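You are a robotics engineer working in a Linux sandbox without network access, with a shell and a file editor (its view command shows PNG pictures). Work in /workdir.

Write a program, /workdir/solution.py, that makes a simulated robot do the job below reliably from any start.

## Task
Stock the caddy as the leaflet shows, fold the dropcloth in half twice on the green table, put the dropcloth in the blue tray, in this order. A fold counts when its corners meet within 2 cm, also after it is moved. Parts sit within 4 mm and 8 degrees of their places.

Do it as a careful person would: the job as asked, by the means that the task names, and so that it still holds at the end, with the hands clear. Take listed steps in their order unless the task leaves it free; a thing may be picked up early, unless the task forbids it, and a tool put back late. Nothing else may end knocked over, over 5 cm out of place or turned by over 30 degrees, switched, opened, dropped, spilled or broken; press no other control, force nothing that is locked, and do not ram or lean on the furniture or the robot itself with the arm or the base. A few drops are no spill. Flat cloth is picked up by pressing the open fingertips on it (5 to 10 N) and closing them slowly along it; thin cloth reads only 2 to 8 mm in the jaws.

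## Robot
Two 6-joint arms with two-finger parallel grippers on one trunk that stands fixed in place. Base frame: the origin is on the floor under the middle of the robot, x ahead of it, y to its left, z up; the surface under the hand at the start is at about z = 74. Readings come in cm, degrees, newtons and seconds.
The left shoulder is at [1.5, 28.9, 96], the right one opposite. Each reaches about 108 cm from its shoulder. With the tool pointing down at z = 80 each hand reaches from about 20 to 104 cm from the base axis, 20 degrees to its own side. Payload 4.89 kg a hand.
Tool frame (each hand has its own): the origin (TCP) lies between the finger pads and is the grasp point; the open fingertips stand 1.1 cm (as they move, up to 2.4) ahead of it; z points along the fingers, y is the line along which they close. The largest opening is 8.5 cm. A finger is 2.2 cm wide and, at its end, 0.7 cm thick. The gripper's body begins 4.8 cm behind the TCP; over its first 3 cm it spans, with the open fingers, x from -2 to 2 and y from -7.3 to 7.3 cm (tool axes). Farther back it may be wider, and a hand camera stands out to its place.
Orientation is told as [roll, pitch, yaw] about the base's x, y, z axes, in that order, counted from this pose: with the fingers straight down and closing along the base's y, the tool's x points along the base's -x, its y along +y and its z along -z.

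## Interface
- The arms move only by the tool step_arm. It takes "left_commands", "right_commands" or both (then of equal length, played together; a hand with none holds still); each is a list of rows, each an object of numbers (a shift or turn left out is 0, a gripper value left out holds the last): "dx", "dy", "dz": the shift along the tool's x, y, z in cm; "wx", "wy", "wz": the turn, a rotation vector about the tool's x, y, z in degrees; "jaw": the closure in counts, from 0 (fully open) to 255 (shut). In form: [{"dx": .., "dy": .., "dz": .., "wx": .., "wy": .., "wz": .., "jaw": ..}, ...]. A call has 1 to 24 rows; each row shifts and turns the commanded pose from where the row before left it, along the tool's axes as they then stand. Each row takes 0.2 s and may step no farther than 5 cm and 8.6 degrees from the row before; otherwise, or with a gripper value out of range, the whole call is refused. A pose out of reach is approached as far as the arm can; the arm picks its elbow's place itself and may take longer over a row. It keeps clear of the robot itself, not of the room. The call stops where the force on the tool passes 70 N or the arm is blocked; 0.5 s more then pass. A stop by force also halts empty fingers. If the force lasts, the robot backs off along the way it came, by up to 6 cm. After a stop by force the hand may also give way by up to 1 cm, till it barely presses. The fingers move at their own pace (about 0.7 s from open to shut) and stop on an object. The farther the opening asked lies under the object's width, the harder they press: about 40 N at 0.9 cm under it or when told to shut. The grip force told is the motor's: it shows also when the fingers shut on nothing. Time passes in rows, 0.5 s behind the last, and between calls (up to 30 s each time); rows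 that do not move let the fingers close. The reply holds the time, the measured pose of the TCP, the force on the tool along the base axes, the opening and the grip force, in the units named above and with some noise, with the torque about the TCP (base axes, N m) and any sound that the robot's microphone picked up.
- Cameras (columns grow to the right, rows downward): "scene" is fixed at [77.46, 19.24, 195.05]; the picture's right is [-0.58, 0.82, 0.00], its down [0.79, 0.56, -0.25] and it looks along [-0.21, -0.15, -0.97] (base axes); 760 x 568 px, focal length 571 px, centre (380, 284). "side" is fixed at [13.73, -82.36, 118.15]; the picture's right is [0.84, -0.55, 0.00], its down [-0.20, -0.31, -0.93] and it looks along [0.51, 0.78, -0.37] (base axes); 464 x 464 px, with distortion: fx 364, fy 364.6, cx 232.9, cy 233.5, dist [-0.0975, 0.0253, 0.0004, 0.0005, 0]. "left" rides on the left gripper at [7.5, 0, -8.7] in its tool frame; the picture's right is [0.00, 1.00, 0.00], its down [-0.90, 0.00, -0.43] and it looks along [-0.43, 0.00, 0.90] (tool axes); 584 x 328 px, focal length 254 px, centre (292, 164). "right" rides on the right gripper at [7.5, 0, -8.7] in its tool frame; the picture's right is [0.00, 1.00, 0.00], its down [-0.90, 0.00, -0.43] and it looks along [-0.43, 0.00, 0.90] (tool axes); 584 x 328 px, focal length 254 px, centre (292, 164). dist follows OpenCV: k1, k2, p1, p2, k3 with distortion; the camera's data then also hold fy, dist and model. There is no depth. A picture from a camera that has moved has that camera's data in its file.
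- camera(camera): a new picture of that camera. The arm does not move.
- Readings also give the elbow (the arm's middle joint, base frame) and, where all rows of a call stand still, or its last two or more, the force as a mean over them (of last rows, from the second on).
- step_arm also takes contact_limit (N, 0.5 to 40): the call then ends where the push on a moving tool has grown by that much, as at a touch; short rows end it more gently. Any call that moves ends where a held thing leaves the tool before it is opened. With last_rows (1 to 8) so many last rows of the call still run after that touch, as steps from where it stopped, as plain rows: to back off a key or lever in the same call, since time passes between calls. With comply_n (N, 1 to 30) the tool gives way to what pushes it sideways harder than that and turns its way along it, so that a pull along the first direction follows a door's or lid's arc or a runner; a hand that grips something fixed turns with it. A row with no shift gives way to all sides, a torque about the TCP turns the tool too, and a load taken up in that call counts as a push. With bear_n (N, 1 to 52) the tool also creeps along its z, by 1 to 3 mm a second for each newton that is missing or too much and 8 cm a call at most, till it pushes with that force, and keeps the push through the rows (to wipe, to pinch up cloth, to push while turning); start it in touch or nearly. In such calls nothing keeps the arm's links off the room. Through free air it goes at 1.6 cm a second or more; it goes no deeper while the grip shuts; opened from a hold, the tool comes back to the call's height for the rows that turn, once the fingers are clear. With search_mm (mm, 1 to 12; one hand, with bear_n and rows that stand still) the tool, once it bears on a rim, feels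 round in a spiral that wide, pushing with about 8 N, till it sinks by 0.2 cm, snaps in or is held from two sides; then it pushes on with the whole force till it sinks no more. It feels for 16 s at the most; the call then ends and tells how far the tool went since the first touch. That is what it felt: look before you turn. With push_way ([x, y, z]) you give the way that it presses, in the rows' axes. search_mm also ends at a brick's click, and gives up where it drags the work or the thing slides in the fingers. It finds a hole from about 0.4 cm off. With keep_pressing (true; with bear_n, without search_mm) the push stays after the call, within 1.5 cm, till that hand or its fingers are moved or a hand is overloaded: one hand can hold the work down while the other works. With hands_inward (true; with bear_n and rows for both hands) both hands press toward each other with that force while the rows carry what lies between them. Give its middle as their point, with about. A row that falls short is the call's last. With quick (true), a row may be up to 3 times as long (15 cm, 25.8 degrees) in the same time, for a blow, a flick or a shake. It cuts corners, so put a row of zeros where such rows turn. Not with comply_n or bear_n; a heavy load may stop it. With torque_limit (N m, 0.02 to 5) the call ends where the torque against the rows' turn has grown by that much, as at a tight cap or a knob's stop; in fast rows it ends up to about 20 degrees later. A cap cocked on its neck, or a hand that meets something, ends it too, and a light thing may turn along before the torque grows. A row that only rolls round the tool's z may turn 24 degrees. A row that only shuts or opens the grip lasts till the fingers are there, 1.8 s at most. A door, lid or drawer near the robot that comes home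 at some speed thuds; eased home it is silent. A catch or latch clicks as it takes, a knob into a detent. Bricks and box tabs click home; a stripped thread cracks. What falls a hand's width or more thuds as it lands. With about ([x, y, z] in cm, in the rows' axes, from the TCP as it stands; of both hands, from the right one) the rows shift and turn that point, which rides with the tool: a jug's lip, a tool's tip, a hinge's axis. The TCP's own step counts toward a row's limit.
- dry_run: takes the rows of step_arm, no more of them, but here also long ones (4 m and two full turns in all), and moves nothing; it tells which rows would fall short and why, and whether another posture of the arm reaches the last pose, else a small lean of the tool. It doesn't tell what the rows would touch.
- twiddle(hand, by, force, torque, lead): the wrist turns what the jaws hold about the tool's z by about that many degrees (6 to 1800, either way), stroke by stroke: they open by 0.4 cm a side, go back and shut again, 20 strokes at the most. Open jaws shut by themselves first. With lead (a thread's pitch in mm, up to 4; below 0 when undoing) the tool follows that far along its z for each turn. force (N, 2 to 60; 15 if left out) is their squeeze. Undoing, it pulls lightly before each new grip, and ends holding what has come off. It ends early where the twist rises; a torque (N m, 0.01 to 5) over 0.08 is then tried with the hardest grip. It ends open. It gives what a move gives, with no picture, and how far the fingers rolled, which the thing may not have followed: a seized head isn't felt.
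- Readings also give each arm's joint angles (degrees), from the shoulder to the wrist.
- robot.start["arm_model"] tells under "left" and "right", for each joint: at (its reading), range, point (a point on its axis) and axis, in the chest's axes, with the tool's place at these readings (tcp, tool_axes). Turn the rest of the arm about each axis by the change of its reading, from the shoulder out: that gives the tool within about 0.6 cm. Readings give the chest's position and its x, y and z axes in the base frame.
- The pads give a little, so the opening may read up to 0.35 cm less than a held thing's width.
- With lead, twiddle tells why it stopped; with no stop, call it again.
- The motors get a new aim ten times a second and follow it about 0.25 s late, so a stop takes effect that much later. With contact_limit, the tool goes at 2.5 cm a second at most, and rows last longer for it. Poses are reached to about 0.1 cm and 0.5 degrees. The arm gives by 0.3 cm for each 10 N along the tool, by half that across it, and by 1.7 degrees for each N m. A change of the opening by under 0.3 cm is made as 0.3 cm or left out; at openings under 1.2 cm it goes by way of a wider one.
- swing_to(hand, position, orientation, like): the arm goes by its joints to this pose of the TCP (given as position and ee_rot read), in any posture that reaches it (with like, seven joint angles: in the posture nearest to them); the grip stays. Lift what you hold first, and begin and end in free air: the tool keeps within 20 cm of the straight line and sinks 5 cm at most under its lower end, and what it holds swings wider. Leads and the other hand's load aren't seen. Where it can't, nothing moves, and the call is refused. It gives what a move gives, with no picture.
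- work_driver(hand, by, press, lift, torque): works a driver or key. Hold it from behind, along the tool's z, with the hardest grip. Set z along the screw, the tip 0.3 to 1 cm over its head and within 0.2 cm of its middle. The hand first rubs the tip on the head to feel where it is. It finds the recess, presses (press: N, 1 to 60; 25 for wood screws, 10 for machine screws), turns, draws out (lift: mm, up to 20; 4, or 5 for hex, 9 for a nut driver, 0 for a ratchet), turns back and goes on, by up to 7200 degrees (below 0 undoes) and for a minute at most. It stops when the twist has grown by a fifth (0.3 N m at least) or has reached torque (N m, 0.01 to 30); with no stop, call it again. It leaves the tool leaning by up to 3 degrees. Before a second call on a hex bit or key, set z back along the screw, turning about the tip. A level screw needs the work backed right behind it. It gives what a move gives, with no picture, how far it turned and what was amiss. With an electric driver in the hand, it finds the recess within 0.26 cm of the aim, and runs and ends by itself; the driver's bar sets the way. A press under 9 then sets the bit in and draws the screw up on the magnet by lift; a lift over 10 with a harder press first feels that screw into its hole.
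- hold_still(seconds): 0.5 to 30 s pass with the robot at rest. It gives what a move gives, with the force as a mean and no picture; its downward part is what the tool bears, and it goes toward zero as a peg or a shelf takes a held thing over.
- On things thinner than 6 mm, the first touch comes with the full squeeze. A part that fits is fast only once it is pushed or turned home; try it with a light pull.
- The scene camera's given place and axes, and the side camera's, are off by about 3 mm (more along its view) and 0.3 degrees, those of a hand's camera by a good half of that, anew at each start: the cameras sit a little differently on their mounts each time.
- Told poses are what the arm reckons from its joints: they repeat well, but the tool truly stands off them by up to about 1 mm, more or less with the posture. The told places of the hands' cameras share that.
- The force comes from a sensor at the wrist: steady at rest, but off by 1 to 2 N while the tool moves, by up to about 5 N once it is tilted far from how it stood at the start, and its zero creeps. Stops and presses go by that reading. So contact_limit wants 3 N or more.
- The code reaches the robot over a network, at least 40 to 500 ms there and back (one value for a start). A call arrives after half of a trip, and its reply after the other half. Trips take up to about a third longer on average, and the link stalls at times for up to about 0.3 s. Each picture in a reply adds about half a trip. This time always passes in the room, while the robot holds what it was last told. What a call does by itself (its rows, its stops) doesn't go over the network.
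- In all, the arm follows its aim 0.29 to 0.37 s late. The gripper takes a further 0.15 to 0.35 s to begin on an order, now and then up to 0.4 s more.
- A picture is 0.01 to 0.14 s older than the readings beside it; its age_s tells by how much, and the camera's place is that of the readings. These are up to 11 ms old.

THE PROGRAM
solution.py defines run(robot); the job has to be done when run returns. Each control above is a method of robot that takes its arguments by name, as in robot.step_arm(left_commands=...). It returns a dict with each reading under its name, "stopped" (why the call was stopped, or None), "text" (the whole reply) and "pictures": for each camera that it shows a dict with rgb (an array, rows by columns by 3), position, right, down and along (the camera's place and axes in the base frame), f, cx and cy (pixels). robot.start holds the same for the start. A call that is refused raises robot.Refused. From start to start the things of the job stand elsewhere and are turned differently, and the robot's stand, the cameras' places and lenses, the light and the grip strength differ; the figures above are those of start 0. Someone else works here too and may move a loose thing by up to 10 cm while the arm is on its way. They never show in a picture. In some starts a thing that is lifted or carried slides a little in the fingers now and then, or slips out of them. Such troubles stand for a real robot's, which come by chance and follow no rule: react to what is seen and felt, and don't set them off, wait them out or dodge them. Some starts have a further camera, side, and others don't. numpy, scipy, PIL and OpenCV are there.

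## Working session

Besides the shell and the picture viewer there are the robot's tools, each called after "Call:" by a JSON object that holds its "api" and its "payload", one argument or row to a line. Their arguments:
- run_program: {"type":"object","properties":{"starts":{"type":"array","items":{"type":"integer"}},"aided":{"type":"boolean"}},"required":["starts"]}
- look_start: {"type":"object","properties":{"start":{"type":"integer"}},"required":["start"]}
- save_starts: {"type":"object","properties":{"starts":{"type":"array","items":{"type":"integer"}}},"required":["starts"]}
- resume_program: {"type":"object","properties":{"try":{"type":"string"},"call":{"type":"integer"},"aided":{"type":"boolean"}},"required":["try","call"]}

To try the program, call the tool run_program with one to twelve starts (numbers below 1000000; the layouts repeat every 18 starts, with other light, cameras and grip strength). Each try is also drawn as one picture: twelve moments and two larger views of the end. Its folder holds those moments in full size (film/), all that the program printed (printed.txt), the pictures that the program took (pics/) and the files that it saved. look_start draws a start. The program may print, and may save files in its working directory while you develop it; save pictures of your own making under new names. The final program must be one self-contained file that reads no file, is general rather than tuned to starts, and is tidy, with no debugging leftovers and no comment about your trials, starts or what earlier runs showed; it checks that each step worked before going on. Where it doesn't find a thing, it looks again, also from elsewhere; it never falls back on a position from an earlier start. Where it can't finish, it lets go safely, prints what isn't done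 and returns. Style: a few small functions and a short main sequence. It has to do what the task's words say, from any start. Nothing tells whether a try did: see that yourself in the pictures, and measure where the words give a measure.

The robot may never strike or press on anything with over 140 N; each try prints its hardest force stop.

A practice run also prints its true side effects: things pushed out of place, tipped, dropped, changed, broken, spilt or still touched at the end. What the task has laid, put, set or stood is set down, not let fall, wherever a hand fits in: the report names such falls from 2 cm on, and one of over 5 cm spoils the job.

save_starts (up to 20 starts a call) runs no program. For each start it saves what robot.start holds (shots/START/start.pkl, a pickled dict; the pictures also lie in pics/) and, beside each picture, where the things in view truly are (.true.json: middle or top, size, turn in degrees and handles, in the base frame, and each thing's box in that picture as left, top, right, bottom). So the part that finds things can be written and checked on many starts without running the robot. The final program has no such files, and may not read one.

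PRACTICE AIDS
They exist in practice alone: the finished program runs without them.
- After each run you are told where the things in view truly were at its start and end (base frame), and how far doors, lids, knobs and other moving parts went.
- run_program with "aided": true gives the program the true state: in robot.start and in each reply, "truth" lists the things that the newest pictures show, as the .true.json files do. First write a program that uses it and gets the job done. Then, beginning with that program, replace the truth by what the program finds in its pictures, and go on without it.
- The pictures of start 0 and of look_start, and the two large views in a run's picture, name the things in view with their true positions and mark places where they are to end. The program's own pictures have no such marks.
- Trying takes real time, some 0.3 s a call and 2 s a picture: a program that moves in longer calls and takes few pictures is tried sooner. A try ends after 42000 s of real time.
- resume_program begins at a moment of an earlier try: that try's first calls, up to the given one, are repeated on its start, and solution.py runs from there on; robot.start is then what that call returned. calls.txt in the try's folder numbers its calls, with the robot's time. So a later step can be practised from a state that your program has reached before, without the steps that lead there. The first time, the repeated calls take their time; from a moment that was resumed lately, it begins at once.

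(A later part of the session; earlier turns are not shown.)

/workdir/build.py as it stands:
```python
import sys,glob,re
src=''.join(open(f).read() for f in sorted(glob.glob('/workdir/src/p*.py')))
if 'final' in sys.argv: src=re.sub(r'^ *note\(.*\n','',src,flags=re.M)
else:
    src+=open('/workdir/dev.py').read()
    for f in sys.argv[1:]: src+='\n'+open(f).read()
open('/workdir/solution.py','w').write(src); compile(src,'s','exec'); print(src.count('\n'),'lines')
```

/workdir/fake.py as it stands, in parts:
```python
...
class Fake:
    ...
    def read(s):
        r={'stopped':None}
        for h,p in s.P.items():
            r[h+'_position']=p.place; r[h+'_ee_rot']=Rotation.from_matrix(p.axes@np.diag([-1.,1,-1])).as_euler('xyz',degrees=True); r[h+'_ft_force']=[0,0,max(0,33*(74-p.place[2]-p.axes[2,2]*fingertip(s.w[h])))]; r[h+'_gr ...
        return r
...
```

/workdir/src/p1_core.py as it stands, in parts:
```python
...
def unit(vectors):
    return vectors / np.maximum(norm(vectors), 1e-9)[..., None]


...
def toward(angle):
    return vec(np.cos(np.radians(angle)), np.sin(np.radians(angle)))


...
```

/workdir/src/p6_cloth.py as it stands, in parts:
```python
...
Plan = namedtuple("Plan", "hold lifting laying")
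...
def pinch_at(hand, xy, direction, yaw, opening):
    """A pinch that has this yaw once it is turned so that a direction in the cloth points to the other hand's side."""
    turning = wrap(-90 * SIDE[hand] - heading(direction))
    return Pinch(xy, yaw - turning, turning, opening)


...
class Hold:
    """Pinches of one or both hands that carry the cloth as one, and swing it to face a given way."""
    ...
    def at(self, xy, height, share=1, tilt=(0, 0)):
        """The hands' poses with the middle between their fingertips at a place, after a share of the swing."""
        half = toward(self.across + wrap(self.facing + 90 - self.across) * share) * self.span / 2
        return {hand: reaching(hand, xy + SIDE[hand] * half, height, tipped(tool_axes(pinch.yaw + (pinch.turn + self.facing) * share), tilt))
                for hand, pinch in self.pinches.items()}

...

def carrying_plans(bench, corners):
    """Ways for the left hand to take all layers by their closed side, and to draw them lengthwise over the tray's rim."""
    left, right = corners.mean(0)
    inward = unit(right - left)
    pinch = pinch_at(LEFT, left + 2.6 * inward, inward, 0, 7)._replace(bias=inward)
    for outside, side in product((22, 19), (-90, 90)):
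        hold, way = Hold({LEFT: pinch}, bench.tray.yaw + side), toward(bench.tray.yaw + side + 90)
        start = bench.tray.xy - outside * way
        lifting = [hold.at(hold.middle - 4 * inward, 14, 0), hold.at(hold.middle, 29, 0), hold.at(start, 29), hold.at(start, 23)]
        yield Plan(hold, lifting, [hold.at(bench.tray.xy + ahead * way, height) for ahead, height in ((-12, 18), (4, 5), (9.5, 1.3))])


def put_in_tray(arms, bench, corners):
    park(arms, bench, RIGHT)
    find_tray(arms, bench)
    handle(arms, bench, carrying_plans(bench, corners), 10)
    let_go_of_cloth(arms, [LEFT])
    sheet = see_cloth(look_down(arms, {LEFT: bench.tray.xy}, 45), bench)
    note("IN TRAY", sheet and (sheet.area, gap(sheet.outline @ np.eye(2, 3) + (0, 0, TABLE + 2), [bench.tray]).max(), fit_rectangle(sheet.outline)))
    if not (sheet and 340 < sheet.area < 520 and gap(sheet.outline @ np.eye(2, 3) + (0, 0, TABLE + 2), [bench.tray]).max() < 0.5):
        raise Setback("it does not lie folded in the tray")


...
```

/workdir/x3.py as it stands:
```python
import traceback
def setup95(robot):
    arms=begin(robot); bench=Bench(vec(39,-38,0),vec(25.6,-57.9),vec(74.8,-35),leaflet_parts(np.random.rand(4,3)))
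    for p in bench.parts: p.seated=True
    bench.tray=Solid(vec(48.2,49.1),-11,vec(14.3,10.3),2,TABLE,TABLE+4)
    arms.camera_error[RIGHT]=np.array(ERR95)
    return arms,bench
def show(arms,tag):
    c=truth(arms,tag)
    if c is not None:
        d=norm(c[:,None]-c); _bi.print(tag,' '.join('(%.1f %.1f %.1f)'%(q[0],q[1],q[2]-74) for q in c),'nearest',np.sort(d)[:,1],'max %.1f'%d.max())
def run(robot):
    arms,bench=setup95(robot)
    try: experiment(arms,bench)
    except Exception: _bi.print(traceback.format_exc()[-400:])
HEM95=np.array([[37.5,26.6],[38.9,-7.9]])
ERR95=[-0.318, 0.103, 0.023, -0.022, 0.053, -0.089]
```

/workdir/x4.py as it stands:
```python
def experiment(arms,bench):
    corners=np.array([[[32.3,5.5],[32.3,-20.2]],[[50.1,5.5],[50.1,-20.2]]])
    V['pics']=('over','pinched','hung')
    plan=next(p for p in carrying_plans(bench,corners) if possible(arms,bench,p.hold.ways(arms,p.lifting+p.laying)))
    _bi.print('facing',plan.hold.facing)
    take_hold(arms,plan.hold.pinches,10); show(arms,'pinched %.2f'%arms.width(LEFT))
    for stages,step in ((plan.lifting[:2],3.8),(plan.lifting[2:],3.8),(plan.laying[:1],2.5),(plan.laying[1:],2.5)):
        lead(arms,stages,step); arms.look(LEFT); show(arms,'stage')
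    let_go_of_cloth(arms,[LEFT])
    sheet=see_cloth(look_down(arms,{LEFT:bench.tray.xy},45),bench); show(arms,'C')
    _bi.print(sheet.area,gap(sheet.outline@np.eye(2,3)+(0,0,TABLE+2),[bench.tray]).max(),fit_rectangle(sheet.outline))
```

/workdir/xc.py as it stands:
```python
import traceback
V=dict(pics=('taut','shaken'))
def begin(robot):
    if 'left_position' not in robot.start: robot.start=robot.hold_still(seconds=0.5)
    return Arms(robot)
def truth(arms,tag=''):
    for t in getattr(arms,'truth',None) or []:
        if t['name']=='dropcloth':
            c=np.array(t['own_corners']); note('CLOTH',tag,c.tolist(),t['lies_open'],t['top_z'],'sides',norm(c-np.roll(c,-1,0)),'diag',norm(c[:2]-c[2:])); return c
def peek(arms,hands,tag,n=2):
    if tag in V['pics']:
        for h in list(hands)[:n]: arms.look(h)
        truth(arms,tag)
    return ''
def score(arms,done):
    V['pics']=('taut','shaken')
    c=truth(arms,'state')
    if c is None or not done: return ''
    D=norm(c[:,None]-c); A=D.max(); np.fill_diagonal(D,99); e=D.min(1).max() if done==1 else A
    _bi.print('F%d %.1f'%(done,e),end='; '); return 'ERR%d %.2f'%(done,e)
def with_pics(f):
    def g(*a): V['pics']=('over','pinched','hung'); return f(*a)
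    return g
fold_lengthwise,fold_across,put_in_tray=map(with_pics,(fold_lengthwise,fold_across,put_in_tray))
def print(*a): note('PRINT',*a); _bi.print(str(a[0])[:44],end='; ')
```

```bash
cd /workdir && cat src/p4_stock.py; cat fake.py t43.py t45.py t49.py
```

```text
# ---------------------------------------------------------------- stocking the caddy

CARRY = TABLE + 14
Grasp = namedtuple("Grasp", "tool hover over exit")


class Part:
    """A part, its seat in the caddy's frame, and the height at which it meets that seat."""

    def __init__(self, name, shape, colour, seat, rim, rivals=()):
        self.name, self.shape, self.tint, self.rivals = name, shape, colour, rivals
        self.seat, self.rim = vec(*seat), rim
        self.pose, self.held, self.seated = None, None, False


def leaflet_parts(patches):
    """The parts in the leaflet's order; each pot belongs in the well behind the patch of its colour."""
    white = patches[(patches[:, 2] - norm(patches[:, :2])).argmax()]
    return [Part("sanding block", BLOCK, white + (0.03, -0.02, -1.1), SLOT, CADDY_TOP),
            Part("tape roll", TAPE, white + (-0.49, 0.49, -0.4), HUB, TABLE + 2.4),
            Part("filler bottle", BOTTLE, white + (0.62, -0.85, -0.7), HUB, TABLE + 2.4),
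            *(Part("roller sleeve", SLEEVE, white + (0.03, -0.58, -0.4), peg, TABLE + 6) for peg in PEGS),
            *(Part("sample pot", POT, patch, (WELL_X, y), CADDY_TOP, patches) for patch, y in zip(patches, WELLS_Y))]


def solid_of(shape, pose):
    radius = shape.radius + 0.07 * (shape is POT)
    return Solid(pose.place[:2], heading(pose.axes[:, 0]), vec(*shape.half), radius,
                 pose.place[2], pose.place[2] + shape.height)


class Bench:
    """Where the caddy, the parts and the furniture were last seen."""

    def __init__(self, caddy, corner, shelf, parts):
        self.caddy, self.corner, self.shelf, self.parts, self.tray = caddy, corner, shelf, parts, None

    def in_caddy(self, xy, z):
        return Pose(placed(vec(*xy, z), self.caddy[:2], self.caddy[2]), spin(self.caddy[2]))

    def caddy_solids(self):
        blocks = [((0, 0), (9.2, 13), 0, CADDY_FLOOR), ((-5.4, 0), (3.8, 13), 0, CADDY_TOP),
                  (SLOT, (5.2, 1.9), 0, CADDY_TOP), *((peg, (0, 0), 0.35, TABLE + 6) for peg in PEGS)]
        return [Solid(self.in_caddy(xy, 0).place[:2], self.caddy[2], vec(*half), radius, TABLE, top)
                for xy, half, radius, top in blocks]

    def stocked_caddy(self):
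        return Solid(self.caddy[:2], self.caddy[2], vec(9.2, 13), 0, TABLE, CADDY_FLOOR + 10)

    def part_solids(self, without=None):
        poses = [(part, self.in_caddy(part.seat, CADDY_FLOOR) if part.seated else part.pose) for part in self.parts]
        return [solid_of(part.shape, pose) for part, pose in poses if pose and part is not without]

    def furniture(self):
        """The table, and the leaflet's stand with its shelf, legs and sloping board."""
        return [Solid(self.corner + (35, 63), 0, vec(35, 63), 0, 0, TABLE),
                Solid(self.shelf + (10, 0), 0, vec(10, 22.4), 0, SHELF_TOP - 1.8, SHELF_TOP),
                Solid(self.shelf + (12.5, 0), 0, vec(10, 20), 0, TABLE, SHELF_TOP),
                Solid(self.shelf + (11, 0), 0, vec(10, 21.5), 0, SHELF_TOP, SHELF_TOP + 27, 0.72)]

    def solids(self, without=None):
        return self.furniture() + self.caddy_solids() + self.part_solids(without)


def survey_views(arms, caddy):
    """Pictures that together cover the table around the caddy."""
    rise(arms, RIGHT)
    eyes = ((2, 4, 38, 18), (4, 25, 40, 15), (18, 22, 40, 10), (18, 4, 40, 10), (22, -9, 35, 12))
    return [arms.view(RIGHT, vec(caddy[:2] + (x, y), TABLE + z), 0, pitch, 1.5) for x, y, z, pitch in eyes]


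def rise(arms, hand, height=CARRY + 4.5):
    """Lift a hand over the things on the table; near an end of its reach it is drawn toward the middle."""
    if arms.aim[hand].place[2] < height - 0.5:
        inward = vec(unit(SHOULDER[hand] + (50, 0) - arms.aim[hand].place[:2]), 0)
        poses = [shifted(at_height(arms.aim[hand], height), inward * draw) for draw in (0, 4, 9)]
        arms.move(hand, next((pose for pose in poses if arms.reaches({hand: [pose]})), poses[0]), step=3)


def study_bench(arms):
    """Find the caddy, calibrate the right camera on it, then find the furniture and the parts."""
    for eye in ((42, -35), (58, -35), (45, -10), (35, -55), (45, 15)):
        first = arms.view(RIGHT, vec(*eye, TABLE + 48), width=1.5)
        caddy = find_caddy([first], vec(*eye) + (8, 0), (28, 32))
        if caddy is not None:
            break
    else:
        raise Setback("the caddy was not found")
    views = ((-3, -4, 30, 70, 15), (-3, 4, 30, -70, 15), (-5, 0, 34, 0, 20))
    close = [arms.view(RIGHT, vec(caddy[:2] + (x, y), TABLE + z), yaw, pitch) for x, y, z, yaw, pitch in views]
    wide = survey_views(arms, caddy)
    caddy, arms.camera_error[RIGHT] = calibrate([first, wide[0], *close], caddy)
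    pictures = [picture.correct(arms.camera_error[RIGHT]) for picture in [first, *close, *wide]]
    bench = Bench(caddy, *find_furniture(pictures, caddy), leaflet_parts(patch_tints(close[-1], caddy)))
    note("bench", bench.caddy, bench.corner - caddy[:2], bench.shelf - caddy[:2])
    find_parts(pictures, bench)
    return bench


def find_parts(pictures, bench):
    """Note where each part that is not yet seated stands."""
    low, high = bench.corner + (2.6, -1), vec(bench.shelf[0] + 2, bench.caddy[1] + 45)
    for part in bench.parts:
        part.pose = None
    for part in bench.parts:
        if not part.seated:
            others = bench.part_solids()
            found = find_standing(pictures, part, (low + high) / 2, (high - low) / 2, 0.2)
            part.pose = next((pose for pose in found if gap(pose.place + (0, 0, 2), others) > 1), None)


def survey(arms, bench):
    pictures = survey_views(arms, bench.caddy)
    locate_caddy(pictures[0], bench, bench.part_solids())
    find_parts(pictures, bench)


def locate_caddy(picture, bench, solids):
    caddy, quality = fit_caddy([picture], bench.caddy, solids)
    note("caddy", caddy, quality)
    if quality < 0.6:
        caddy = find_caddy([picture], bench.caddy[:2], (13, 13))
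    if caddy is None:
        raise Setback("the caddy is not where it was")
    bench.caddy = caddy


def locate_part(arms, part):
    """Measure a part from close above."""
    if part.pose is None:
        raise Setback("it was not found")
    rise(arms, RIGHT)
    picture = arms.view(RIGHT, vec(part.pose.place[:2] - (8, 0), TABLE + 26.5), 0, 0, part.shape.width + 1.4)
    found = find_standing([picture], part, part.pose.place[:2], (1.5, 1.5), 0.1)
    if not found:
        raise Setback("it is no longer where it was")
    part.pose = found[0]


def grasp_poses(shape, pose, lean):
    """Tool poses that would hold a standing part, each with a cost for being awkward or off the wanted lean."""
    yaws, offsets, rolls = range(-120, 121, 15), (0,), (0,)
    if shape is BLOCK:
        yaws = [wrap(heading(pose.axes[:, 0]) + flip) for flip in (0, 180)]
        offsets, rolls = (0, -1.5, 1.5, -3, 3, -3.8, 3.8), (0, -7, 7)
    sides = (-4.38, 4.38) if shape is TAPE else (0,)
    pitches = (0, -15, 15, -30, 30, -45, 45, -60, 60)
    for yaw, pitch, roll, offset, side, share in product(yaws, pitches, rolls, offsets, sides, (1, 0.7)):
        axes = tool_axes(yaw, pitch, roll)
        pad = pose.place + placed(vec(offset, side, shape.height - shape.depth * share + 1), (0, 0), yaw)
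        cost = abs(yaw) / 400 + abs(offset) / 15 + abs(pitch - lean) / 50 + 0.5 * bool(pitch - lean or roll) + 0.7 * (1 - share)
        yield cost, Pose(pad - axes[:, 2] * (fingertip(shape.width) - 1), axes)


def check_grasp(bench, part, tool):
    """The way to and from a grasp, and the least room that the hand and the part have on it."""
    shape, solids = part.shape, bench.solids(part)
    hand = spread_out(tool, hand_points(shape.width + 1.4))
    body = hand[(hand - tool.place) @ tool.axes[:, 2] < -5]
    back = -6 * tool.axes[:, 2]
    over = back + (0, 0, max(0, CARRY - hand[:, 2].min() - back[2]))
    room = min(gap(hand, solids).min(), gap(body, [solid_of(shape, part.pose)]).min(), forearm_room(RIGHT, tool, solids),
               *(gap(hand + back + (over - back) * share, solids).min() for share in (0, 0.3, 0.6)))
    rim = spread_out(part.pose, shape.top[:, 0])
    overlap = rim[:, 0].max() - bench.shelf[0] + 1.2 if rim[:, 1].min() < bench.shelf[1] + 23.5 else 0
    exits = [vec(0, 0, 0.4)]
    if overlap > 0:
        exits = [vec(-overlap, overlap * slant, 0.4) for slant in (0, -0.6, 0.6, -1.2, 1.2, -2, 2)]
    both = np.concatenate([hand, rim])
    rooms = [min(gap(both + way + (0, 0, lift), solids).min() for lift in (0, 3, 6)) for way in exits]
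    best = int(np.argmax(np.minimum(rooms, 0.8)))
    return min(room, rooms[best]), Grasp(tool, shifted(tool, back), shifted(tool, over), exits[best])


def plan_grasp(arms, bench, part, lean=0):
    """The least awkward grasp that has room and is in reach, or None."""
    rated = []
    for cost, tool in sorted(grasp_poses(part.shape, part.pose, lean), key=lambda entry: entry[0]):
        if len(rated) > 6 and max(entry[0] for entry in rated) > 1.1 - cost:
            break
        room, grasp = check_grasp(bench, part, tool)
        if room > 0.25:
            rated.append((min(room, 1.1) - cost, room, grasp))
    for _, room, grasp in sorted(rated, key=lambda entry: -entry[0])[:25]:
        if arms.reaches({RIGHT: [grasp.over, grasp.hover, grasp.tool, shifted(grasp.tool, grasp.exit + (0, 0, CARRY - TABLE))]}):
            note("grasp", part.name, room, grasp.tool.place, grasp.tool.axes[:, 2], heading(-grasp.tool.axes[:, 0]), grasp.exit)
            return grasp
    return None


def holds(arms, part):
    return abs(arms.width(RIGHT) - part.shape.width) < 0.4 and arms.squeeze(RIGHT) > 4


def pick_up(arms, part, grasp):
    """Take a part and lift it over the others; its pose in the tool frame goes into part.held."""
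    shape = part.shape
    arms.move(RIGHT, grasp.over, width=shape.width + 1.4)
    if arms.feel(RIGHT, grasp.hover, grasp.tool):
        guesses = [shifted(part.pose, vec(shift, 0)) for shift in around(0.4)]
        pose, quality = best_fit([arms.look(RIGHT)], shape, guesses, STANDING)
        note("before closing", pose.place - part.pose.place, quality)
        if quality > FAIR_FIT - 0.1 and norm(pose.place - part.pose.place) < 0.6:
            arms.grip([RIGHT], shape.width - (0.4 if shape is TAPE else 0.7))
    if not holds(arms, part):
        arms.grip([RIGHT], shape.width + 1.4)
        arms.move(RIGHT, grasp.hover, grasp.over, step=1.5)
        raise Setback("the fingers did not get hold of it")
    part.held, part.pose = relative(grasp.tool, part.pose), None
    out = shifted(grasp.tool, grasp.exit)
    up = shifted(out, (0, 0, CARRY - TABLE - grasp.exit[2]))
    arms.move(RIGHT, out, out, up, up, step=(0.8, 1, 3, 1))


def carrying(held, pose):
    """The tool pose that brings a held part to this pose."""
    return compose(pose, relative(held, Pose(np.zeros(3), np.eye(3))))


def plan_release(arms, bench, part, spot, turns):
    """Of the part's possible turns at a spot, the one that leaves the hand most room; None if there is none."""
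    hand, solids, rated = hand_points(part.shape.width + 0.8), bench.solids(part), []
    for angle in turns:
        tool = carrying(part.held, Pose(spot.place, spot.axes @ spin(angle)))
        room = min(gap(spread_out(tool, hand), solids).min(), forearm_room(RIGHT, tool, solids))
        if room > 0.05:
            rated.append((min(room, 0.7) - abs(wrap(heading(tool.axes[:, 1]) - 90)) / 100, angle, tool))
    for _, angle, tool in sorted(rated, key=lambda entry: -entry[0])[:12]:
        if arms.reaches({RIGHT: [shifted(tool, (0, 0, CARRY - spot.place[2])), tool]}):
            return angle
    return None


def measure_held(arms, bench, part):
    """Measure the part in the fingers and the caddy under it in one picture."""
    if not holds(arms, part):
        raise Setback("it slipped out of the fingers")
    picture = arms.look(RIGHT)
    held, quality = find_in_hand(picture, part.shape, part.held)
    note("held", held.place - part.held.place, turn_between(part.held.axes, held.axes), quality)
    if quality > FAIR_FIT:
        part.held = held
    locate_caddy(picture, bench, bench.part_solids() + [solid_of(part.shape, compose(picture.tool, part.held))])


def insert(arms, bench, part):
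    """Lower the held part into its seat; tells whether it went in."""
    turns = (0, 180) if part.shape is BLOCK else range(0, 360, 5)
    angle = plan_release(arms, bench, part, bench.in_caddy(part.seat, CADDY_FLOOR), turns)
    if angle is None:
        return False

    def tool(xy, z):
        spot = bench.in_caddy(xy, z)
        return carrying(part.held, Pose(spot.place, spot.axes @ spin(angle)))

    for shift in [vec(0, 0), *around(0.14)[:5]]:
        arms.move(RIGHT, tool((WELL_X, part.seat[1]), CARRY), step=4)
        measure_held(arms, bench, part)
        above, start = tool(part.seat + shift, CARRY), tool(part.seat + shift, part.rim + 0.7)
        arms.move(RIGHT, above, above, start, step=2.5)
        error = vec((compose(arms.pose(RIGHT), part.held).place - compose(start, part.held).place)[:2], 0)
        end = shifted(tool(part.seat + shift, CADDY_FLOOR - 0.7), -error)
        arms.feel(RIGHT, shifted(start, -error), end, limit=5, step=0.3)
        foot = compose(arms.pose(RIGHT), part.held).place[2]
        note("insert", part.name, shift, error, foot)
        if holds(arms, part) and foot < (part.rim + 0.35 if part.shape is TAPE else CADDY_FLOOR + 0.8):
            return True
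        arms.move(RIGHT, above, above, step=2)
    return False


def let_go(arms, part):
    arms.grip([RIGHT], part.shape.width + 0.8)
    part.held = None
    clear = shifted(arms.aim[RIGHT], -6 * arms.aim[RIGHT].axes[:, 2])
    arms.move(RIGHT, clear, at_height(clear, max(clear.place[2], CARRY + 4.5)), step=(2, 3))


def set_aside(arms, bench, part):
    """Stand the held part on the roomiest free spot of the table."""
    spots = level_grid(bench.caddy[:2] + (13, 12), (14, 18), TABLE + 2, 2).reshape(-1, 3)
    shelf = Solid(bench.shelf + (7, 0), 0, vec(10, 24), 0, TABLE, SHELF_TOP)
    cloth_side = Solid(bench.caddy[:2] + (0, 56), 0, vec(60, 30), 0, TABLE, SHELF_TOP)
    room = gap(spots, bench.caddy_solids()[1:] + bench.part_solids(part) + [shelf, cloth_side]
               + [bench.caddy_solids()[0]._replace(top=SHELF_TOP)])
    for index in np.argsort(-room)[:40]:
        spot = Pose(vec(spots[index, :2], TABLE), np.eye(3))
        angle = plan_release(arms, bench, part, spot, (0, 180) if part.shape is BLOCK else range(0, 360, 15))
        if angle is not None:
            down = carrying(part.held, Pose(spot.place, spin(angle)))
            above = shifted(down, (0, 0, CARRY - TABLE))
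            arms.move(RIGHT, at_height(arms.aim[RIGHT], max(arms.aim[RIGHT].place[2], above.place[2])), above, above,
                      shifted(down, (0, 0, 2.5)), step=3)
            arms.feel(RIGHT, shifted(down, (0, 0, -0.3)), limit=4, step=0.3)
            part.pose = Pose(spot.place, spin(angle))
            return let_go(arms, part)
    raise Unfinished(f"there is no room to put the {part.name} down")


def is_seated(pictures, bench, part):
    seat = bench.in_caddy(part.seat, CADDY_FLOOR)
    pose, quality = fit_part(pictures, part.shape, seat, (0.3, 0.3, 0.2, 1, 1, 2), bench.part_solids(part))
    note("seated?", part.name, pose.place - seat.place, quality)
    return quality > 0.42 and norm(pose.place - seat.place) < 0.7


def make_room(arms, bench, part):
    """Move the nearest loose neighbour of a part out of the way."""
    others = [other for other in bench.parts if other.pose and other is not part]
    for other in sorted(others, key=lambda other: norm(other.pose.place - part.pose.place))[:2]:
        locate_part(arms, other)
        grasp = plan_grasp(arms, bench, other)
        if grasp:
            pick_up(arms, other, grasp)
            return set_aside(arms, bench, other)
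    raise Setback("there is no room to take hold of it")


def advance(arms, bench, part):
    """Bring a part into its seat, or at least a step nearer to that."""
    locate_part(arms, part)
    upright = Pose(bench.in_caddy(part.seat, CADDY_FLOOR + part.shape.height - part.shape.depth + 1).place, tool_axes())
    lean = 0 if arms.reaches({RIGHT: [at_height(upright, CARRY), upright]}) else 15
    grasp = plan_grasp(arms, bench, part, lean)
    if grasp is None:
        return make_room(arms, bench, part)
    pick_up(arms, part, grasp)
    if grasp.tool.axes[2, 2] > -toward(lean + 2)[0] or not insert(arms, bench, part):
        return set_aside(arms, bench, part)
    let_go(arms, part)
    part.seated = is_seated([arms.look(RIGHT)], bench, part)


def recover(arms, bench):
    """After a setback: put down what is held and look the table over again."""
    for part in bench.parts:
        if part.held and holds(arms, part):
            set_aside(arms, bench, part)
        part.held = None
    survey(arms, bench)


def stock_caddy(arms, bench):
    for part in bench.parts:
        for _ in range(7):
            try:
                advance(arms, bench, part)
            except Setback as setback:
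                print(f"{part.name}: {setback}")
                recover(arms, bench)
            if part.seated:
                break
        else:
            raise Unfinished(f"the {part.name} is not in the caddy")

exec(open('dv.py').read())
import sys
AM=pickle.load(open('shots/0/start.pkl','rb'))['arm_model']; LAY=pickle.load(open('layouts.pkl','rb'))
J=[0,1,3,4,5,6]
def rot(a,t):
    K=np.array([[0,-a[2],a[1]],[a[2],0,-a[0]],[-a[1],a[0],0]]); return np.eye(3)+np.sin(t)*K+(1-np.cos(t))*K@K
def fk(h,q):
    m=AM[h]; R=np.eye(3); p=np.zeros(3); ax=[]; pt=[]
    for k,j in enumerate(J):
        a=unit(np.array(m['axis'][j])); c=np.array(m['point'][j])+(0,0,96); ax.append(R@a); pt.append(R@c+p)
        r=rot(a,np.radians(q[k]-m['at'][j])); p=p+R@(c-r@c); R=R@r
    return R@(np.array(m['tcp'])+(0,0,96))+p,R@np.array(m['tool_axes']).T,np.array(ax),np.array(pt)
def ik(h,q,pose):
    rg=np.array(AM[h]['range'])[J]
    for _ in range(12):
        p,R,ax,pt=fk(h,q); e=np.r_[pose.place-p,30*Rotation.from_matrix(pose.axes@R.T).as_rotvec()]
        if norm(e)<0.05: break
        Jc=np.r_[np.cross(ax,p-pt).T,30*ax.T]
        q=np.clip(q+np.degrees(np.linalg.solve(Jc.T@Jc+0.05*np.eye(6),Jc.T@e)).clip(-15,15),rg[:,0],rg[:,1])
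    return q,norm(e)<0.3
def track(h,q,a,b):
    n=1+int(max(norm(b.place-a.place)/8,norm(turn_between(a.axes,b.axes))/15))
    for k in range(n):
        q,ok=ik(h,q,between(a,b,(k+1)/n))
        if not ok: return q,False
    return q,True
VERB=False
def truth(*a): return np.zeros((4,3))
def note(*a):
    if VERB and isinstance(a[0],str) and a[0] in('PLAN',): print('  ',*[np.round(x,0) if isinstance(x,float) else x for x in a[1:]])
def step_pose(P,row): return compose(P,Pose(vec(*[row.get(n,0) for n in('dx','dy','dz')]),turn(vec(*[row.get(n,0) for n in('wx','wy','wz')]))))
class Fake:
    class Refused(Exception): pass
    def __init__(s):
        s.q={h:np.array(AM[h]['at'])[J] for h in HANDS}; s.P={h:Pose(*fk(h,s.q[h])[:2]) for h in HANDS}; s.w={LEFT:8.5,RIGHT:8.5}; s.start=s.read(); s.fails=[]; s.rows=0
    def read(s):
        r={'stopped':None}
        for h,p in s.P.items():
            r[h+'_position']=p.place; r[h+'_ee_rot']=Rotation.from_matrix(p.axes@np.diag([-1.,1,-1])).as_euler('xyz',degrees=True); r[h+'_ft_force']=[0,0,max(0,33*(74-p.place[2]-p.axes[2,2]*fingertip(s.w[h])))]; r[h+'_grip_width']=max(s.w[h],0.3); r[h+'_grip_force']=30
        return r
    def dry_run(s,**k):
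        for h in HANDS:
            P,q=s.P[h],s.q[h]; rows=k.get(h+'_commands',[])
            if len(rows)>24 or sum(norm(vec(r['dx'],r['dy'],r['dz'])) for r in rows)>400: print('REFUSED'); raise s.Refused()
            for i,row in enumerate(rows):
                N=step_pose(P,row); q,ok=track(h,q,P,N); P=N
                if not ok: s.fails.append((h[0],i,np.round(N.place).tolist(),np.round(q).tolist())); return {'text':'short'}
        return {'text':'ok'}
    def camera(s,camera): return {'pictures':{camera:S0['pic']}}
    def step_arm(s,**k):
        for h in HANDS:
            for row in k.get(h+'_commands',[]):
                N=step_pose(s.P[h],row); s.q[h],ok=ik(h,s.q[h],N); s.P[h]=N
                if 'jaw' in row: s.w[h]=8.52-0.0334*row['jaw']
            assert len(k.get(h+'_commands',[]))<=24
        s.rows+=max(len(k.get(h+'_commands',[])) for h in HANDS)+3
        r=s.read()
        if VERB: print('   ',*[(np.round(spread_out(s.P[h],vec(0,0,fingertip(s.w[h])))-(0,0,74),1).tolist(),np.round(r[h+'_ee_rot']).astype(int).tolist()) for h in HANDS if h+'_commands' in k],round(s.w[LEFT],1),*[x for x in k if 'comm' not in x])
        return r
S0=snaps(25,'',run='011')[0]
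def poly(*c):
    c=[vec(*p) for p in c]; o=np.concatenate([np.linspace(a,b,int(norm(a-b)/0.2),endpoint=False) for a,b in zip(c,c[1:]+c[:1])])
    return Sheet(o,abs(cv2.contourArea(o.astype(np.float32))),o.mean(0),find_tips(o),True)
def rect(mid,lx,ly,yaw=0): return poly(*[placed(vec(i*lx/2,j*ly/2,0),mid,yaw)[:2] for i,j in((-1,-1),(1,-1),(1,1),(-1,1))])
def bench_of(k):
    c,T=LAY[k]; b=bench_at(*c[:2]); t=[t for t in T if 'tray' in t['name']][0]
    b.tray=Solid(vec(*t['top'][:2]),wrap(t['yaw']+90,180),vec(14.3,10.3),2,TABLE,TABLE+4)
    b.parts=leaflet_parts(np.random.rand(4,3))
    for p in b.parts: p.seated=True
    return b,np.array([t for t in T if t['name']=='dropcloth'][0]['own_corners'])[:,:2]
exec(open('fake.py').read())
import builtins as _bi
V={}
def peek(*a): pass
exec(open('x3.py').read()); exec(open('x4.py').read())
def begin(r): return Arms(r)
VERB='v' in sys.argv
R=Fake(); a=Arms(R); a.move(LEFT,Pose(vec(45,20,110),tool_axes())); a.move(RIGHT,Pose(vec(42,-48,112),tool_axes())); R.start=R.read(); run(R); print(R.fails[:3],R.rows*0.2)
exec(open('dv.py').read())
import sys
# usage: ncols zoom run:snap ...  full frames
ims=[]; z=float(sys.argv[2])
for a in sys.argv[3:]:
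    run,ns=a.split(':')
    for n in ns.split(','):
        f=glob.glob(f'runs/{run}*/snap{int(n):03d}*.pkl')[0]; d=pickle.load(open(f,'rb')); im=bgr(d); p=P(d)
        im=(255*(im/255)**0.75).astype(np.uint8); im=cv2.resize(im,None,fx=z,fy=z,interpolation=cv2.INTER_AREA if z<1 else cv2.INTER_CUBIC)
        for t in thing(d,'dropcloth'):
            for u,v in p.pixels(np.array(t['own_corners'])): cv2.circle(im,(int(u*z),int(v*z)),3,(255,0,255),1)
        cv2.putText(im,'%s %s %s %s w%.2f'%(run[-3:],n,d['tag'],d['hand'][0],d['w']),(4,14),0,0.5,(255,255,255)); ims.append(im)
n=int(sys.argv[1])
while len(ims)%n: ims.append(ims[0]*0)
cv2.imwrite('v/a.png',np.vstack([np.hstack(ims[i:i+n]) for i in range(0,len(ims),n)]))
exec(open('dv.py').read())
import sys
ims=[]
for a in sys.argv[1:]:
    run,ns=a.split(':')
    for n in ns.split(','):
        d=pickle.load(open(glob.glob(f'runs/{run}*/snap{int(n):03d}*.pkl')[0],'rb')); im=bgr(d)[120:328,202:382]
        im=cv2.resize((255*(im/255)**0.45).astype(np.uint8),None,fx=2.2,fy=2.2,interpolation=cv2.INTER_CUBIC); cv2.putText(im,'%s %s w%.2f'%(run,n,d['w']),(4,14),0,0.5,(255,255,255)); ims.append(im)
while len(ims)%4: ims.append(ims[0]*0)
cv2.imwrite('v/a.png',np.vstack([np.hstack(ims[i:i+4]) for i in range(0,len(ims),4)]))
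```

```bash
cd /workdir && python3 - <<'E'
s=open('src/p6_cloth.py').read()
a=s.index('def carrying_plans'); b=s.index('def put_in_tray')
s=s[:a]+'''def carrying_plans(bench, corners):
    """Ways for the left hand to take all layers by the second fold, and to draw them low over the tray's rim."""
    near, far = corners.mean(1)
    inward, way = unit(near - far), toward(bench.tray.yaw + 90)
    for yaw in (0, 180):
        hold = Hold({LEFT: pinch_at(LEFT, far + 1.6 * inward, inward, yaw, 6)._replace(bias=inward)}, bench.tray.yaw)
        start = bench.tray.xy - 22 * way
        lifting = [hold.at(hold.middle - 3 * inward, 5, 0.1), hold.at((hold.middle + start) / 2 - 3 * inward, 7, 0.7), hold.at(start, 7)]
        yield Plan(hold, lifting, [hold.at(bench.tray.xy + ahead * way, height) for ahead, height in ((-7, 7), (3, 3.5), (7.5, 1.3))])


'''+s[b:]
open('src/p6_cloth.py','w').write(s)
E
sed -i 's/((plan.lifting\[:2\],3.8),(plan.lifting\[2:\],3.8),/((plan.lifting[:1],2.5),(plan.lifting[1:],2.5),/' x4.py && python3 build.py xc.py x3.py x4.py && python3 t43.py v | tail -22
```

```text
1694 lines
    ([48.5, -7.3, 0.0], [-2, 0, -90]) 6.0 contact_limit
    ([48.5, -7.3, -0.3], [-2, 0, -90]) 6.0
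    ([45.5, -7.3, -0.3], [-2, 0, -90]) 0.0
    ([45.5, -7.3, 2.2], [-2, 0, -90]) 0.0
pinched 0.30 (0.0 0.0 -74.0) (0.0 0.0 -74.0) (0.0 0.0 -74.0) (0.0 0.0 -74.0) nearest [0. 0. 0. 0.] max 0.0
    ([51.5, -7.3, 5.0], [0, 0, -82]) 0.0
stage (0.0 0.0 -74.0) (0.0 0.0 -74.0) (0.0 0.0 -74.0) (0.0 0.0 -74.0) nearest [0. 0. 0. 0.] max 0.0
    ([44.0, 27.5, 7.0], [0, 0, -11]) 0.0
stage (0.0 0.0 -74.0) (0.0 0.0 -74.0) (0.0 0.0 -74.0) (0.0 0.0 -74.0) nearest [0. 0. 0. 0.] max 0.0
    ([46.9, 42.2, 7.0], [0, 0, -11]) 0.0
stage (0.0 0.0 -74.0) (0.0 0.0 -74.0) (0.0 0.0 -74.0) (0.0 0.0 -74.0) nearest [0. 0. 0. 0.] max 0.0
    ([49.6, 56.5, 1.3], [0, 0, -11]) 0.0
stage (0.0 0.0 -74.0) (0.0 0.0 -74.0) (0.0 0.0 -74.0) (0.0 0.0 -74.0) nearest [0. 0. 0. 0.] max 0.0
    ([49.6, 56.5, 1.4], [0, 0, -11]) 3.2
    ([49.6, 56.5, 18.2], [0, 0, -11]) 4.5
    ([54.1, 49.1, 32.2], [0, 15, 0]) 1.5
C (0.0 0.0 -74.0) (0.0 0.0 -74.0) (0.0 0.0 -74.0) (0.0 0.0 -74.0) nearest [0. 0. 0. 0.] max 0.0
290.00493172061556 40.12939613600231 (array([[38.81,  1.11],
       [49.04, -5.37],
       [57.97, 15.45],
       [50.93, 25.8 ]], dtype=float32), np.float64(2.12636831737286))
[] 29.0
```

Call:
{"api": "resume_program", "payload": {
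  "try": "019_start95",
  "call": 462,
  "aided": true
}}

```text
start 95: the program ran to its end; ended at 691 s after 31 calls; force stops 0; side effects: none; picture: runs/023_start95/film.png
truly, at the start (base frame, cm): sage sample pot middle [54.3, -43.7, 76.9], turned -60.0 degrees; brick sample pot middle [49.9, -19.4, 76.9], turned -24.0 degrees; slate sample pot middle [54.1, -52.4, 76.9], turned -120.0 degrees; trim sample pot middle [54.1, -32.0, 76.9], turned -66.0 degrees; mini roller sleeve middle [61.5, -49.2, 79.0], turned -62.0 degrees; mini roller sleeve middle [71.8, -45.0, 79.0], turned -177.0 degrees; painter tape roll middle [65.8, -6.6, 75.8], turned 95.0 degrees; wall filler bottle middle [63.8, -35.5, 79.0], turned -98.0 degrees; sanding block middle [63.4, -54.8, 77.3], turned -92.0 degrees; dropcloth middle [51.5, 9.8, 76.6], its own corners [[45.7, 11.3, 74.1], [58.4, -1.3, 76.8], [50.4, 14.7, 81.8], [47.2, 24.0, 74.1]], 17% lying open; green table top [60.5, 5.0, 74.0], turned -90.0 degrees; blue tray top [48.2, 49.1, 74.4], turned -101.0 degrees; paint caddy middle [39.0, -38.0, 77.0], turned -90.0 degrees; leaflet middle [85.2, -35.0, 97.3], turned -90.0 degrees
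truly, at the end (base frame, cm): sage sample pot middle [34.4, -28.5, 77.8], turned -61.0 degrees; brick sample pot middle [34.5, -34.8, 77.8], turned 12.0 degrees; slate sample pot middle [34.5, -41.1, 77.8], turned -159.0 degrees; trim sample pot middle [34.5, -47.7, 77.8], turned -105.0 degrees; mini roller sleeve middle [40.0, -28.2, 79.9], turned -62.0 degrees; mini roller sleeve middle [45.7, -28.2, 79.9], turned -176.0 degrees; painter tape roll middle [43.1, -37.8, 76.7], turned 61.0 degrees; wall filler bottle middle [43.0, -38.0, 79.9], turned -98.0 degrees; sanding block middle [42.9, -48.0, 78.2], turned -90.0 degrees; dropcloth middle [48.3, 49.8, 74.9], its own corners [[58.8, 39.0, 74.5], [58.1, 38.7, 74.6], [58.5, 38.7, 74.7], [58.9, 41.3, 75.1]], 25% lying open; green table top [60.5, 5.0, 74.0], turned -90.0 degrees; blue tray top [48.2, 49.1, 74.4], turned -101.0 degrees; blue tray middle [48.2, 49.1, 76.0], turned -101.0 degrees; paint caddy middle [39.0, -38.0, 77.0], turned -90.0 degrees
facing -11
pinched 0.40 (34.0 -20.9 0.1) (32.9 -20.1 0.1) (32.9 -20.8 0.2) (33.7 -20.7 0.6) nearest [0.62 0.71 0.71 0.62] max 1.4
stage (40.2 -20.7 0.1) (39.2 -20.0 0.1) (39.2 -20.6 0.2) (41.3 -20.5 0.7) nearest [1.01 0.61 0.61 1.27] max 2.2
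stage (54.8 14.8 0.1) (53.9 13.8 0.1) (54.5 13.7 0.2) (54.6 16.0 0.7) nearest [1.14 0.62 0.62 1.36] max 2.4
stage (56.4 27.4 0.1) (55.4 26.6 0.1) (55.9 26.5 0.2) (56.0 28.8 0.7) nearest [1.03 0.52 0.52 1.57] max 2.4
stage (58.8 39.0 0.5) (58.1 38.8 0.6) (58.5 38.8 0.7) (58.9 41.3 1.1) nearest [0.41 0.41 0.41 2.38] max 2.7
C (58.8 39.0 0.5) (58.1 38.7 0.6) (58.5 38.7 0.7) (58.9 41.3 1.1) nearest [0.47 0.41 0.41 2.38] max 2.8
444.17904425109737 -2.0 (array([[33.45, 44.11],
       [59.05, 38.51],
       [60.88, 56.53],
       [37.87, 61.38]], dtype=float32), np.float64(0.6578275361730632))
```

```bash
cd /workdir && grep -v "^  snap" runs/023*/log.txt | cut -c1-190 | head -50; ls runs/023*/ | tr '\n' ' '; python3 t45.py 3 1 023:1,2,3,4,5,6,7
```

```text
  > take_hold l 20 [48.62, -7.22, 77.38] [-2.5, -0.1, -90.4] F [0.5, 2.4, 1.1] w 6.09 0.1 t 654.1 24 
CLOTH over ((33.80 -19.90 74.10) (32.90 -19.10 74.10) (32.80 -19.70 74.20) (32.80 -19.80 74.50)) 0.26 76.40 sides [1.2  0.62 0.32 1.08] diag [1.02 0.81]
 
  > take_hold l 5 [48.61, -7.19, 76.03] [-2.6, -0.1, -90.4] F [0.7, 2.9, 4.1] w 6.09 0.9 t 657.1 38 
  > play l 3 [48.62, -7.2, 76.0] [-2.6, -0.1, -90.4] F [-0.5, 3.8, 8.3] w 6.09 1.6 t 658.7 54 
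  > play l 3 [48.64, -7.2, 75.99] [-2.6, -0.1, -90.4] F [-0.7, 4.4, 11.1] w 6.11 3.2 t 660.4 70 
  > play l 14 [45.76, -7.24, 76.74] [-2.2, -0.2, -90.4] F [4.3, 2.9, 13.1] w 0.61 26.0 t 664.6 125 
  > take_hold l 3 [45.47, -7.18, 78.65] [-2.5, 0.2, -90.3] F [0.7, 2.0, -0.3] w 0.4 44.2 t 667.4 154 
CLOTH pinched ((34.00 -20.90 74.10) (32.90 -20.10 74.10) (32.90 -20.80 74.20) (33.70 -20.70 74.60)) 0.23 78.60 sides [1.36 0.71 0.9  0.62] diag [1.11 1.12]
PINCH ((l [48.5  -7.35] -90.00 0.40 44.20)) 
CLOTH pinched 0.40 ((34.00 -20.90 74.10) (32.90 -20.10 74.10) (32.90 -20.80 74.20) (33.70 -20.70 74.60)) 0.23 78.60 sides [1.36 0.71 0.9  0.62] diag [1.11 1.12]
  > lead l 3 [51.55, -7.36, 81.5] [0.1, -0.1, -82.1] F [0.6, 2.0, -0.5] w 0.4 43.4 t 669.9 184 
CLOTH stage ((40.20 -20.70 74.10) (39.20 -20.00 74.10) (39.20 -20.60 74.20) (41.30 -20.50 74.70)) 0.22 80.90 sides [1.22 0.61 2.16 1.27] diag [1.01 2.24]
  > lead l 16 [43.95, 27.53, 83.44] [-0.1, -0.3, -10.9] F [0.6, 1.7, 0.2] w 0.4 43.9 t 675.1 259 
CLOTH stage ((54.80 14.80 74.10) (53.90 13.80 74.10) (54.50 13.70 74.20) (54.60 16.00 74.70)) 0.20 82.80 sides [1.35 0.62 2.36 1.36] diag [1.14 2.39]
  > lead l 7 [46.85, 42.23, 83.4] [-0.1, -0.3, -11.0] F [0.2, 1.3, 0.1] w 0.4 44.0 t 678.5 315 
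CLOTH stage ((56.40 27.40 74.10) (55.40 26.60 74.10) (55.90 26.50 74.20) (56.00 28.80 74.70)) 0.21 83.10 sides [1.28 0.52 2.36 1.57] diag [1.03 2.36]
  > lead l 8 [49.64, 56.43, 77.73] [0.0, -0.2, -11.0] F [1.4, 2.0, 2.0] w 0.4 43.8 t 682.1 376 
CLOTH stage ((58.80 39.00 74.50) (58.10 38.80 74.60) (58.50 38.80 74.70) (58.90 41.30 75.10)) 0.24 77.60 sides [0.73 0.41 2.56 2.38] diag [0.41 2.67]
RELEASE ((l [49.63 56.46] 1.30 0.40))
  > let_go_of_cloth l 1 [49.6, 56.42, 77.72] [0.0, -0.1, -11.0] F [1.0, 1.8, 0.2] w 3.19 0.1 t 684.3 413 
  > let_go_of_cloth l 8 [49.58, 56.42, 94.37] [0.1, -0.1, -11.0] F [0.4, 1.8, 0.4] w 4.47 0.1 t 687.3 434 
  > look_down l 4 [54.71, 49.12, 108.46] [0.2, 14.9, 0.0] F [0.9, 1.9, 0.3] w 1.47 0.1 t 689.9 441 
CLOTH C ((58.80 39.00 74.50) (58.10 38.70 74.60) (58.50 38.70 74.70) (58.90 41.30 75.10)) 0.25 77.80 sides [0.77 0.41 2.66 2.38] diag [0.47 2.77]
calls.txt film film.png log.txt pics printed.txt snap001_peek.pkl snap002_peek.pkl snap003_experiment.pkl snap004_experiment.pkl snap005_experiment.pkl snap006_experiment.pkl snap007_look_down.pkl solution.py 
```

View /workdir/v/a.png

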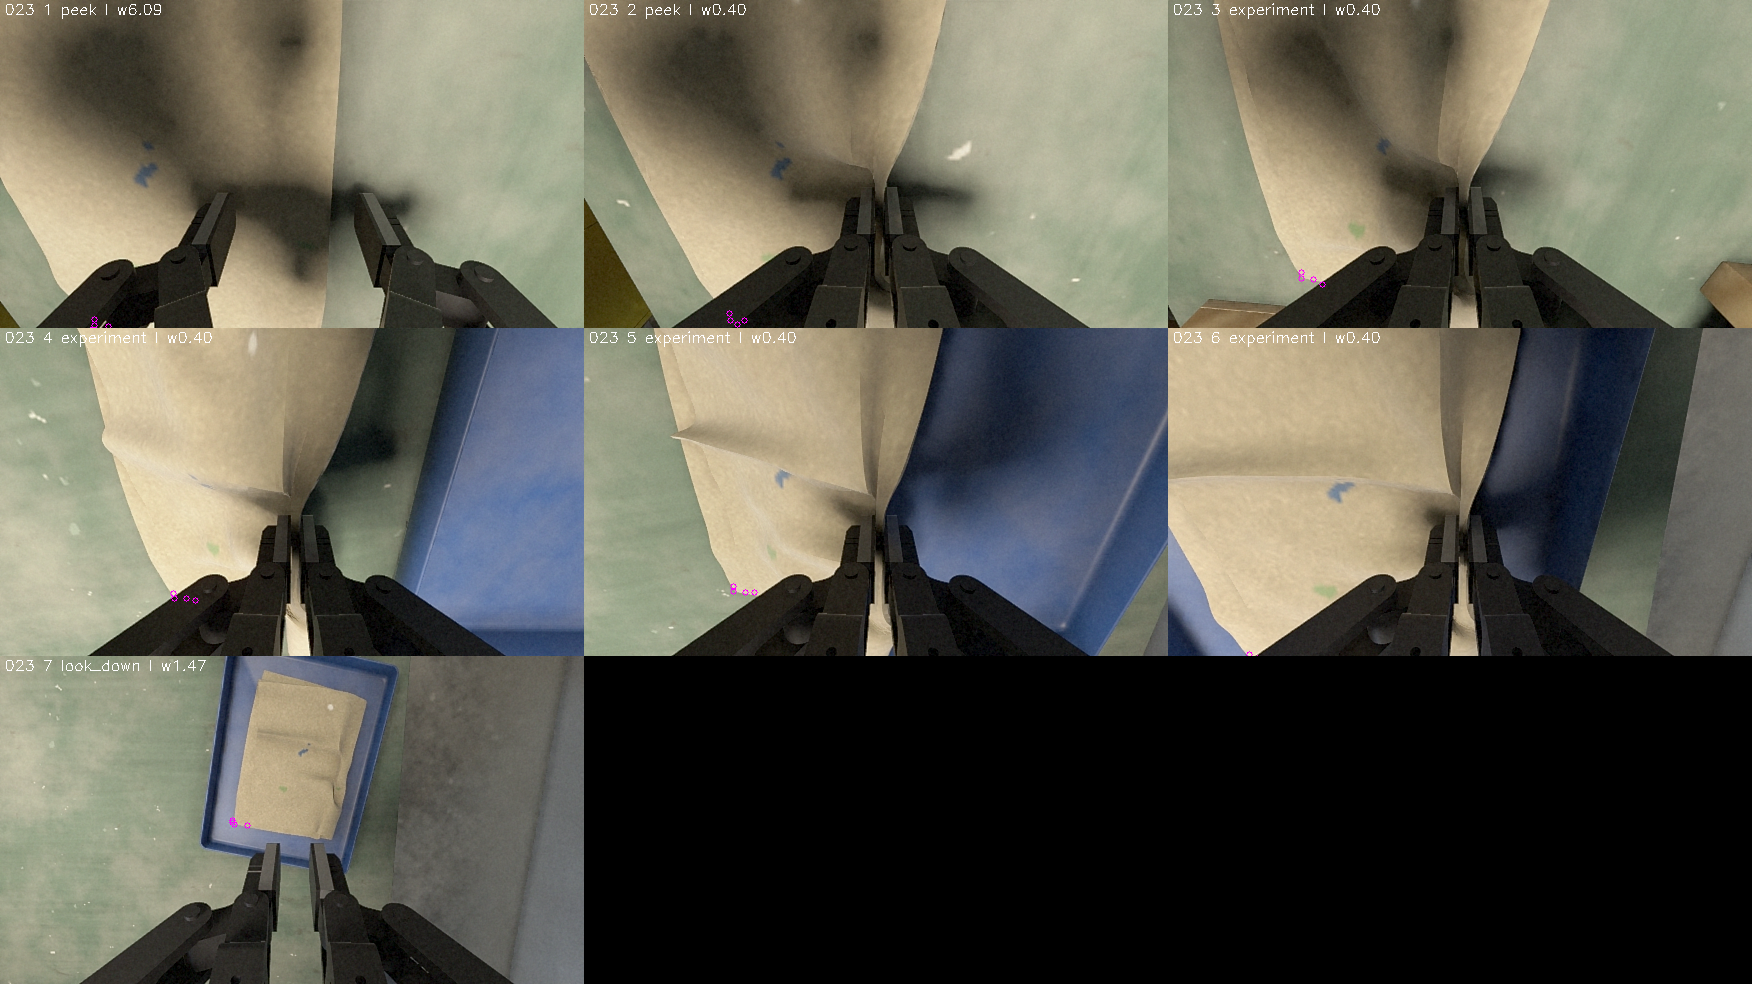

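```bash
cd /workdir
python3 - <<'E'
s=open('src/p6_cloth.py').read()
a=s.index('def carrying_plans'); b=s.index('def put_in_tray')
s=s[:a]+'''def carrying_plans(bench, corners):
    """Ways for the left hand to take all layers by the second fold, and to draw them low over the tray's rim."""
    near, far = corners.mean(1)
    inward, way = unit(near - far), toward(bench.tray.yaw + 90)
    for yaw, tilt in product((90, -90), (25, 10)):
        hold = Hold({LEFT: pinch_at(LEFT, far + 0.9 * inward, inward, yaw, 5)}, bench.tray.yaw)
        start = bench.tray.xy - 22 * way
        lifting = [hold.at(hold.middle - 3 * inward, 5, 0.1), hold.at((hold.middle + start) / 2 - 3 * inward, 7, 0.7), hold.at(start, 7)]
        yield Plan(hold, lifting, [hold.at(bench.tray.xy + ahead * way, height, 1, -way * tilt * share)
                                   for ahead, height, share in ((-7, 7, 0), (3, 3.5, 1), (7, 1.5, 1))])


'''+s[b:]
open('src/p6_cloth.py','w').write(s)
E
python3 build.py xc.py x3.py x4.py && python3 t43.py v | tail -18 | grep -v stage
```

```text
1695 lines
pinched 0.30 (0.0 0.0 -74.0) (0.0 0.0 -74.0) (0.0 0.0 -74.0) (0.0 0.0 -74.0) nearest [0. 0. 0. 0.] max 0.0
    ([52.2, -7.3, 5.0], [0, 0, 8]) 0.0
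    ([44.0, 27.5, 7.0], [0, 0, 79]) 0.0
    ([46.9, 42.2, 7.0], [0, 0, 79]) 0.0
    ([49.5, 56.0, 2.0], [0, 25, 79]) 0.0
    ([49.5, 56.0, 2.1], [0, 25, 79]) 3.2
    ([49.8, 57.4, 18.6], [0, 0, 79]) 4.5
    ([54.1, 49.1, 32.2], [0, 15, 0]) 1.5
C (0.0 0.0 -74.0) (0.0 0.0 -74.0) (0.0 0.0 -74.0) (0.0 0.0 -74.0) nearest [0. 0. 0. 0.] max 0.0
290.00493172061556 40.12939613600231 (array([[38.81,  1.11],
       [49.04, -5.37],
       [57.97, 15.45],
       [50.93, 25.8 ]], dtype=float32), np.float64(2.12636831737286))
[] 28.0
```

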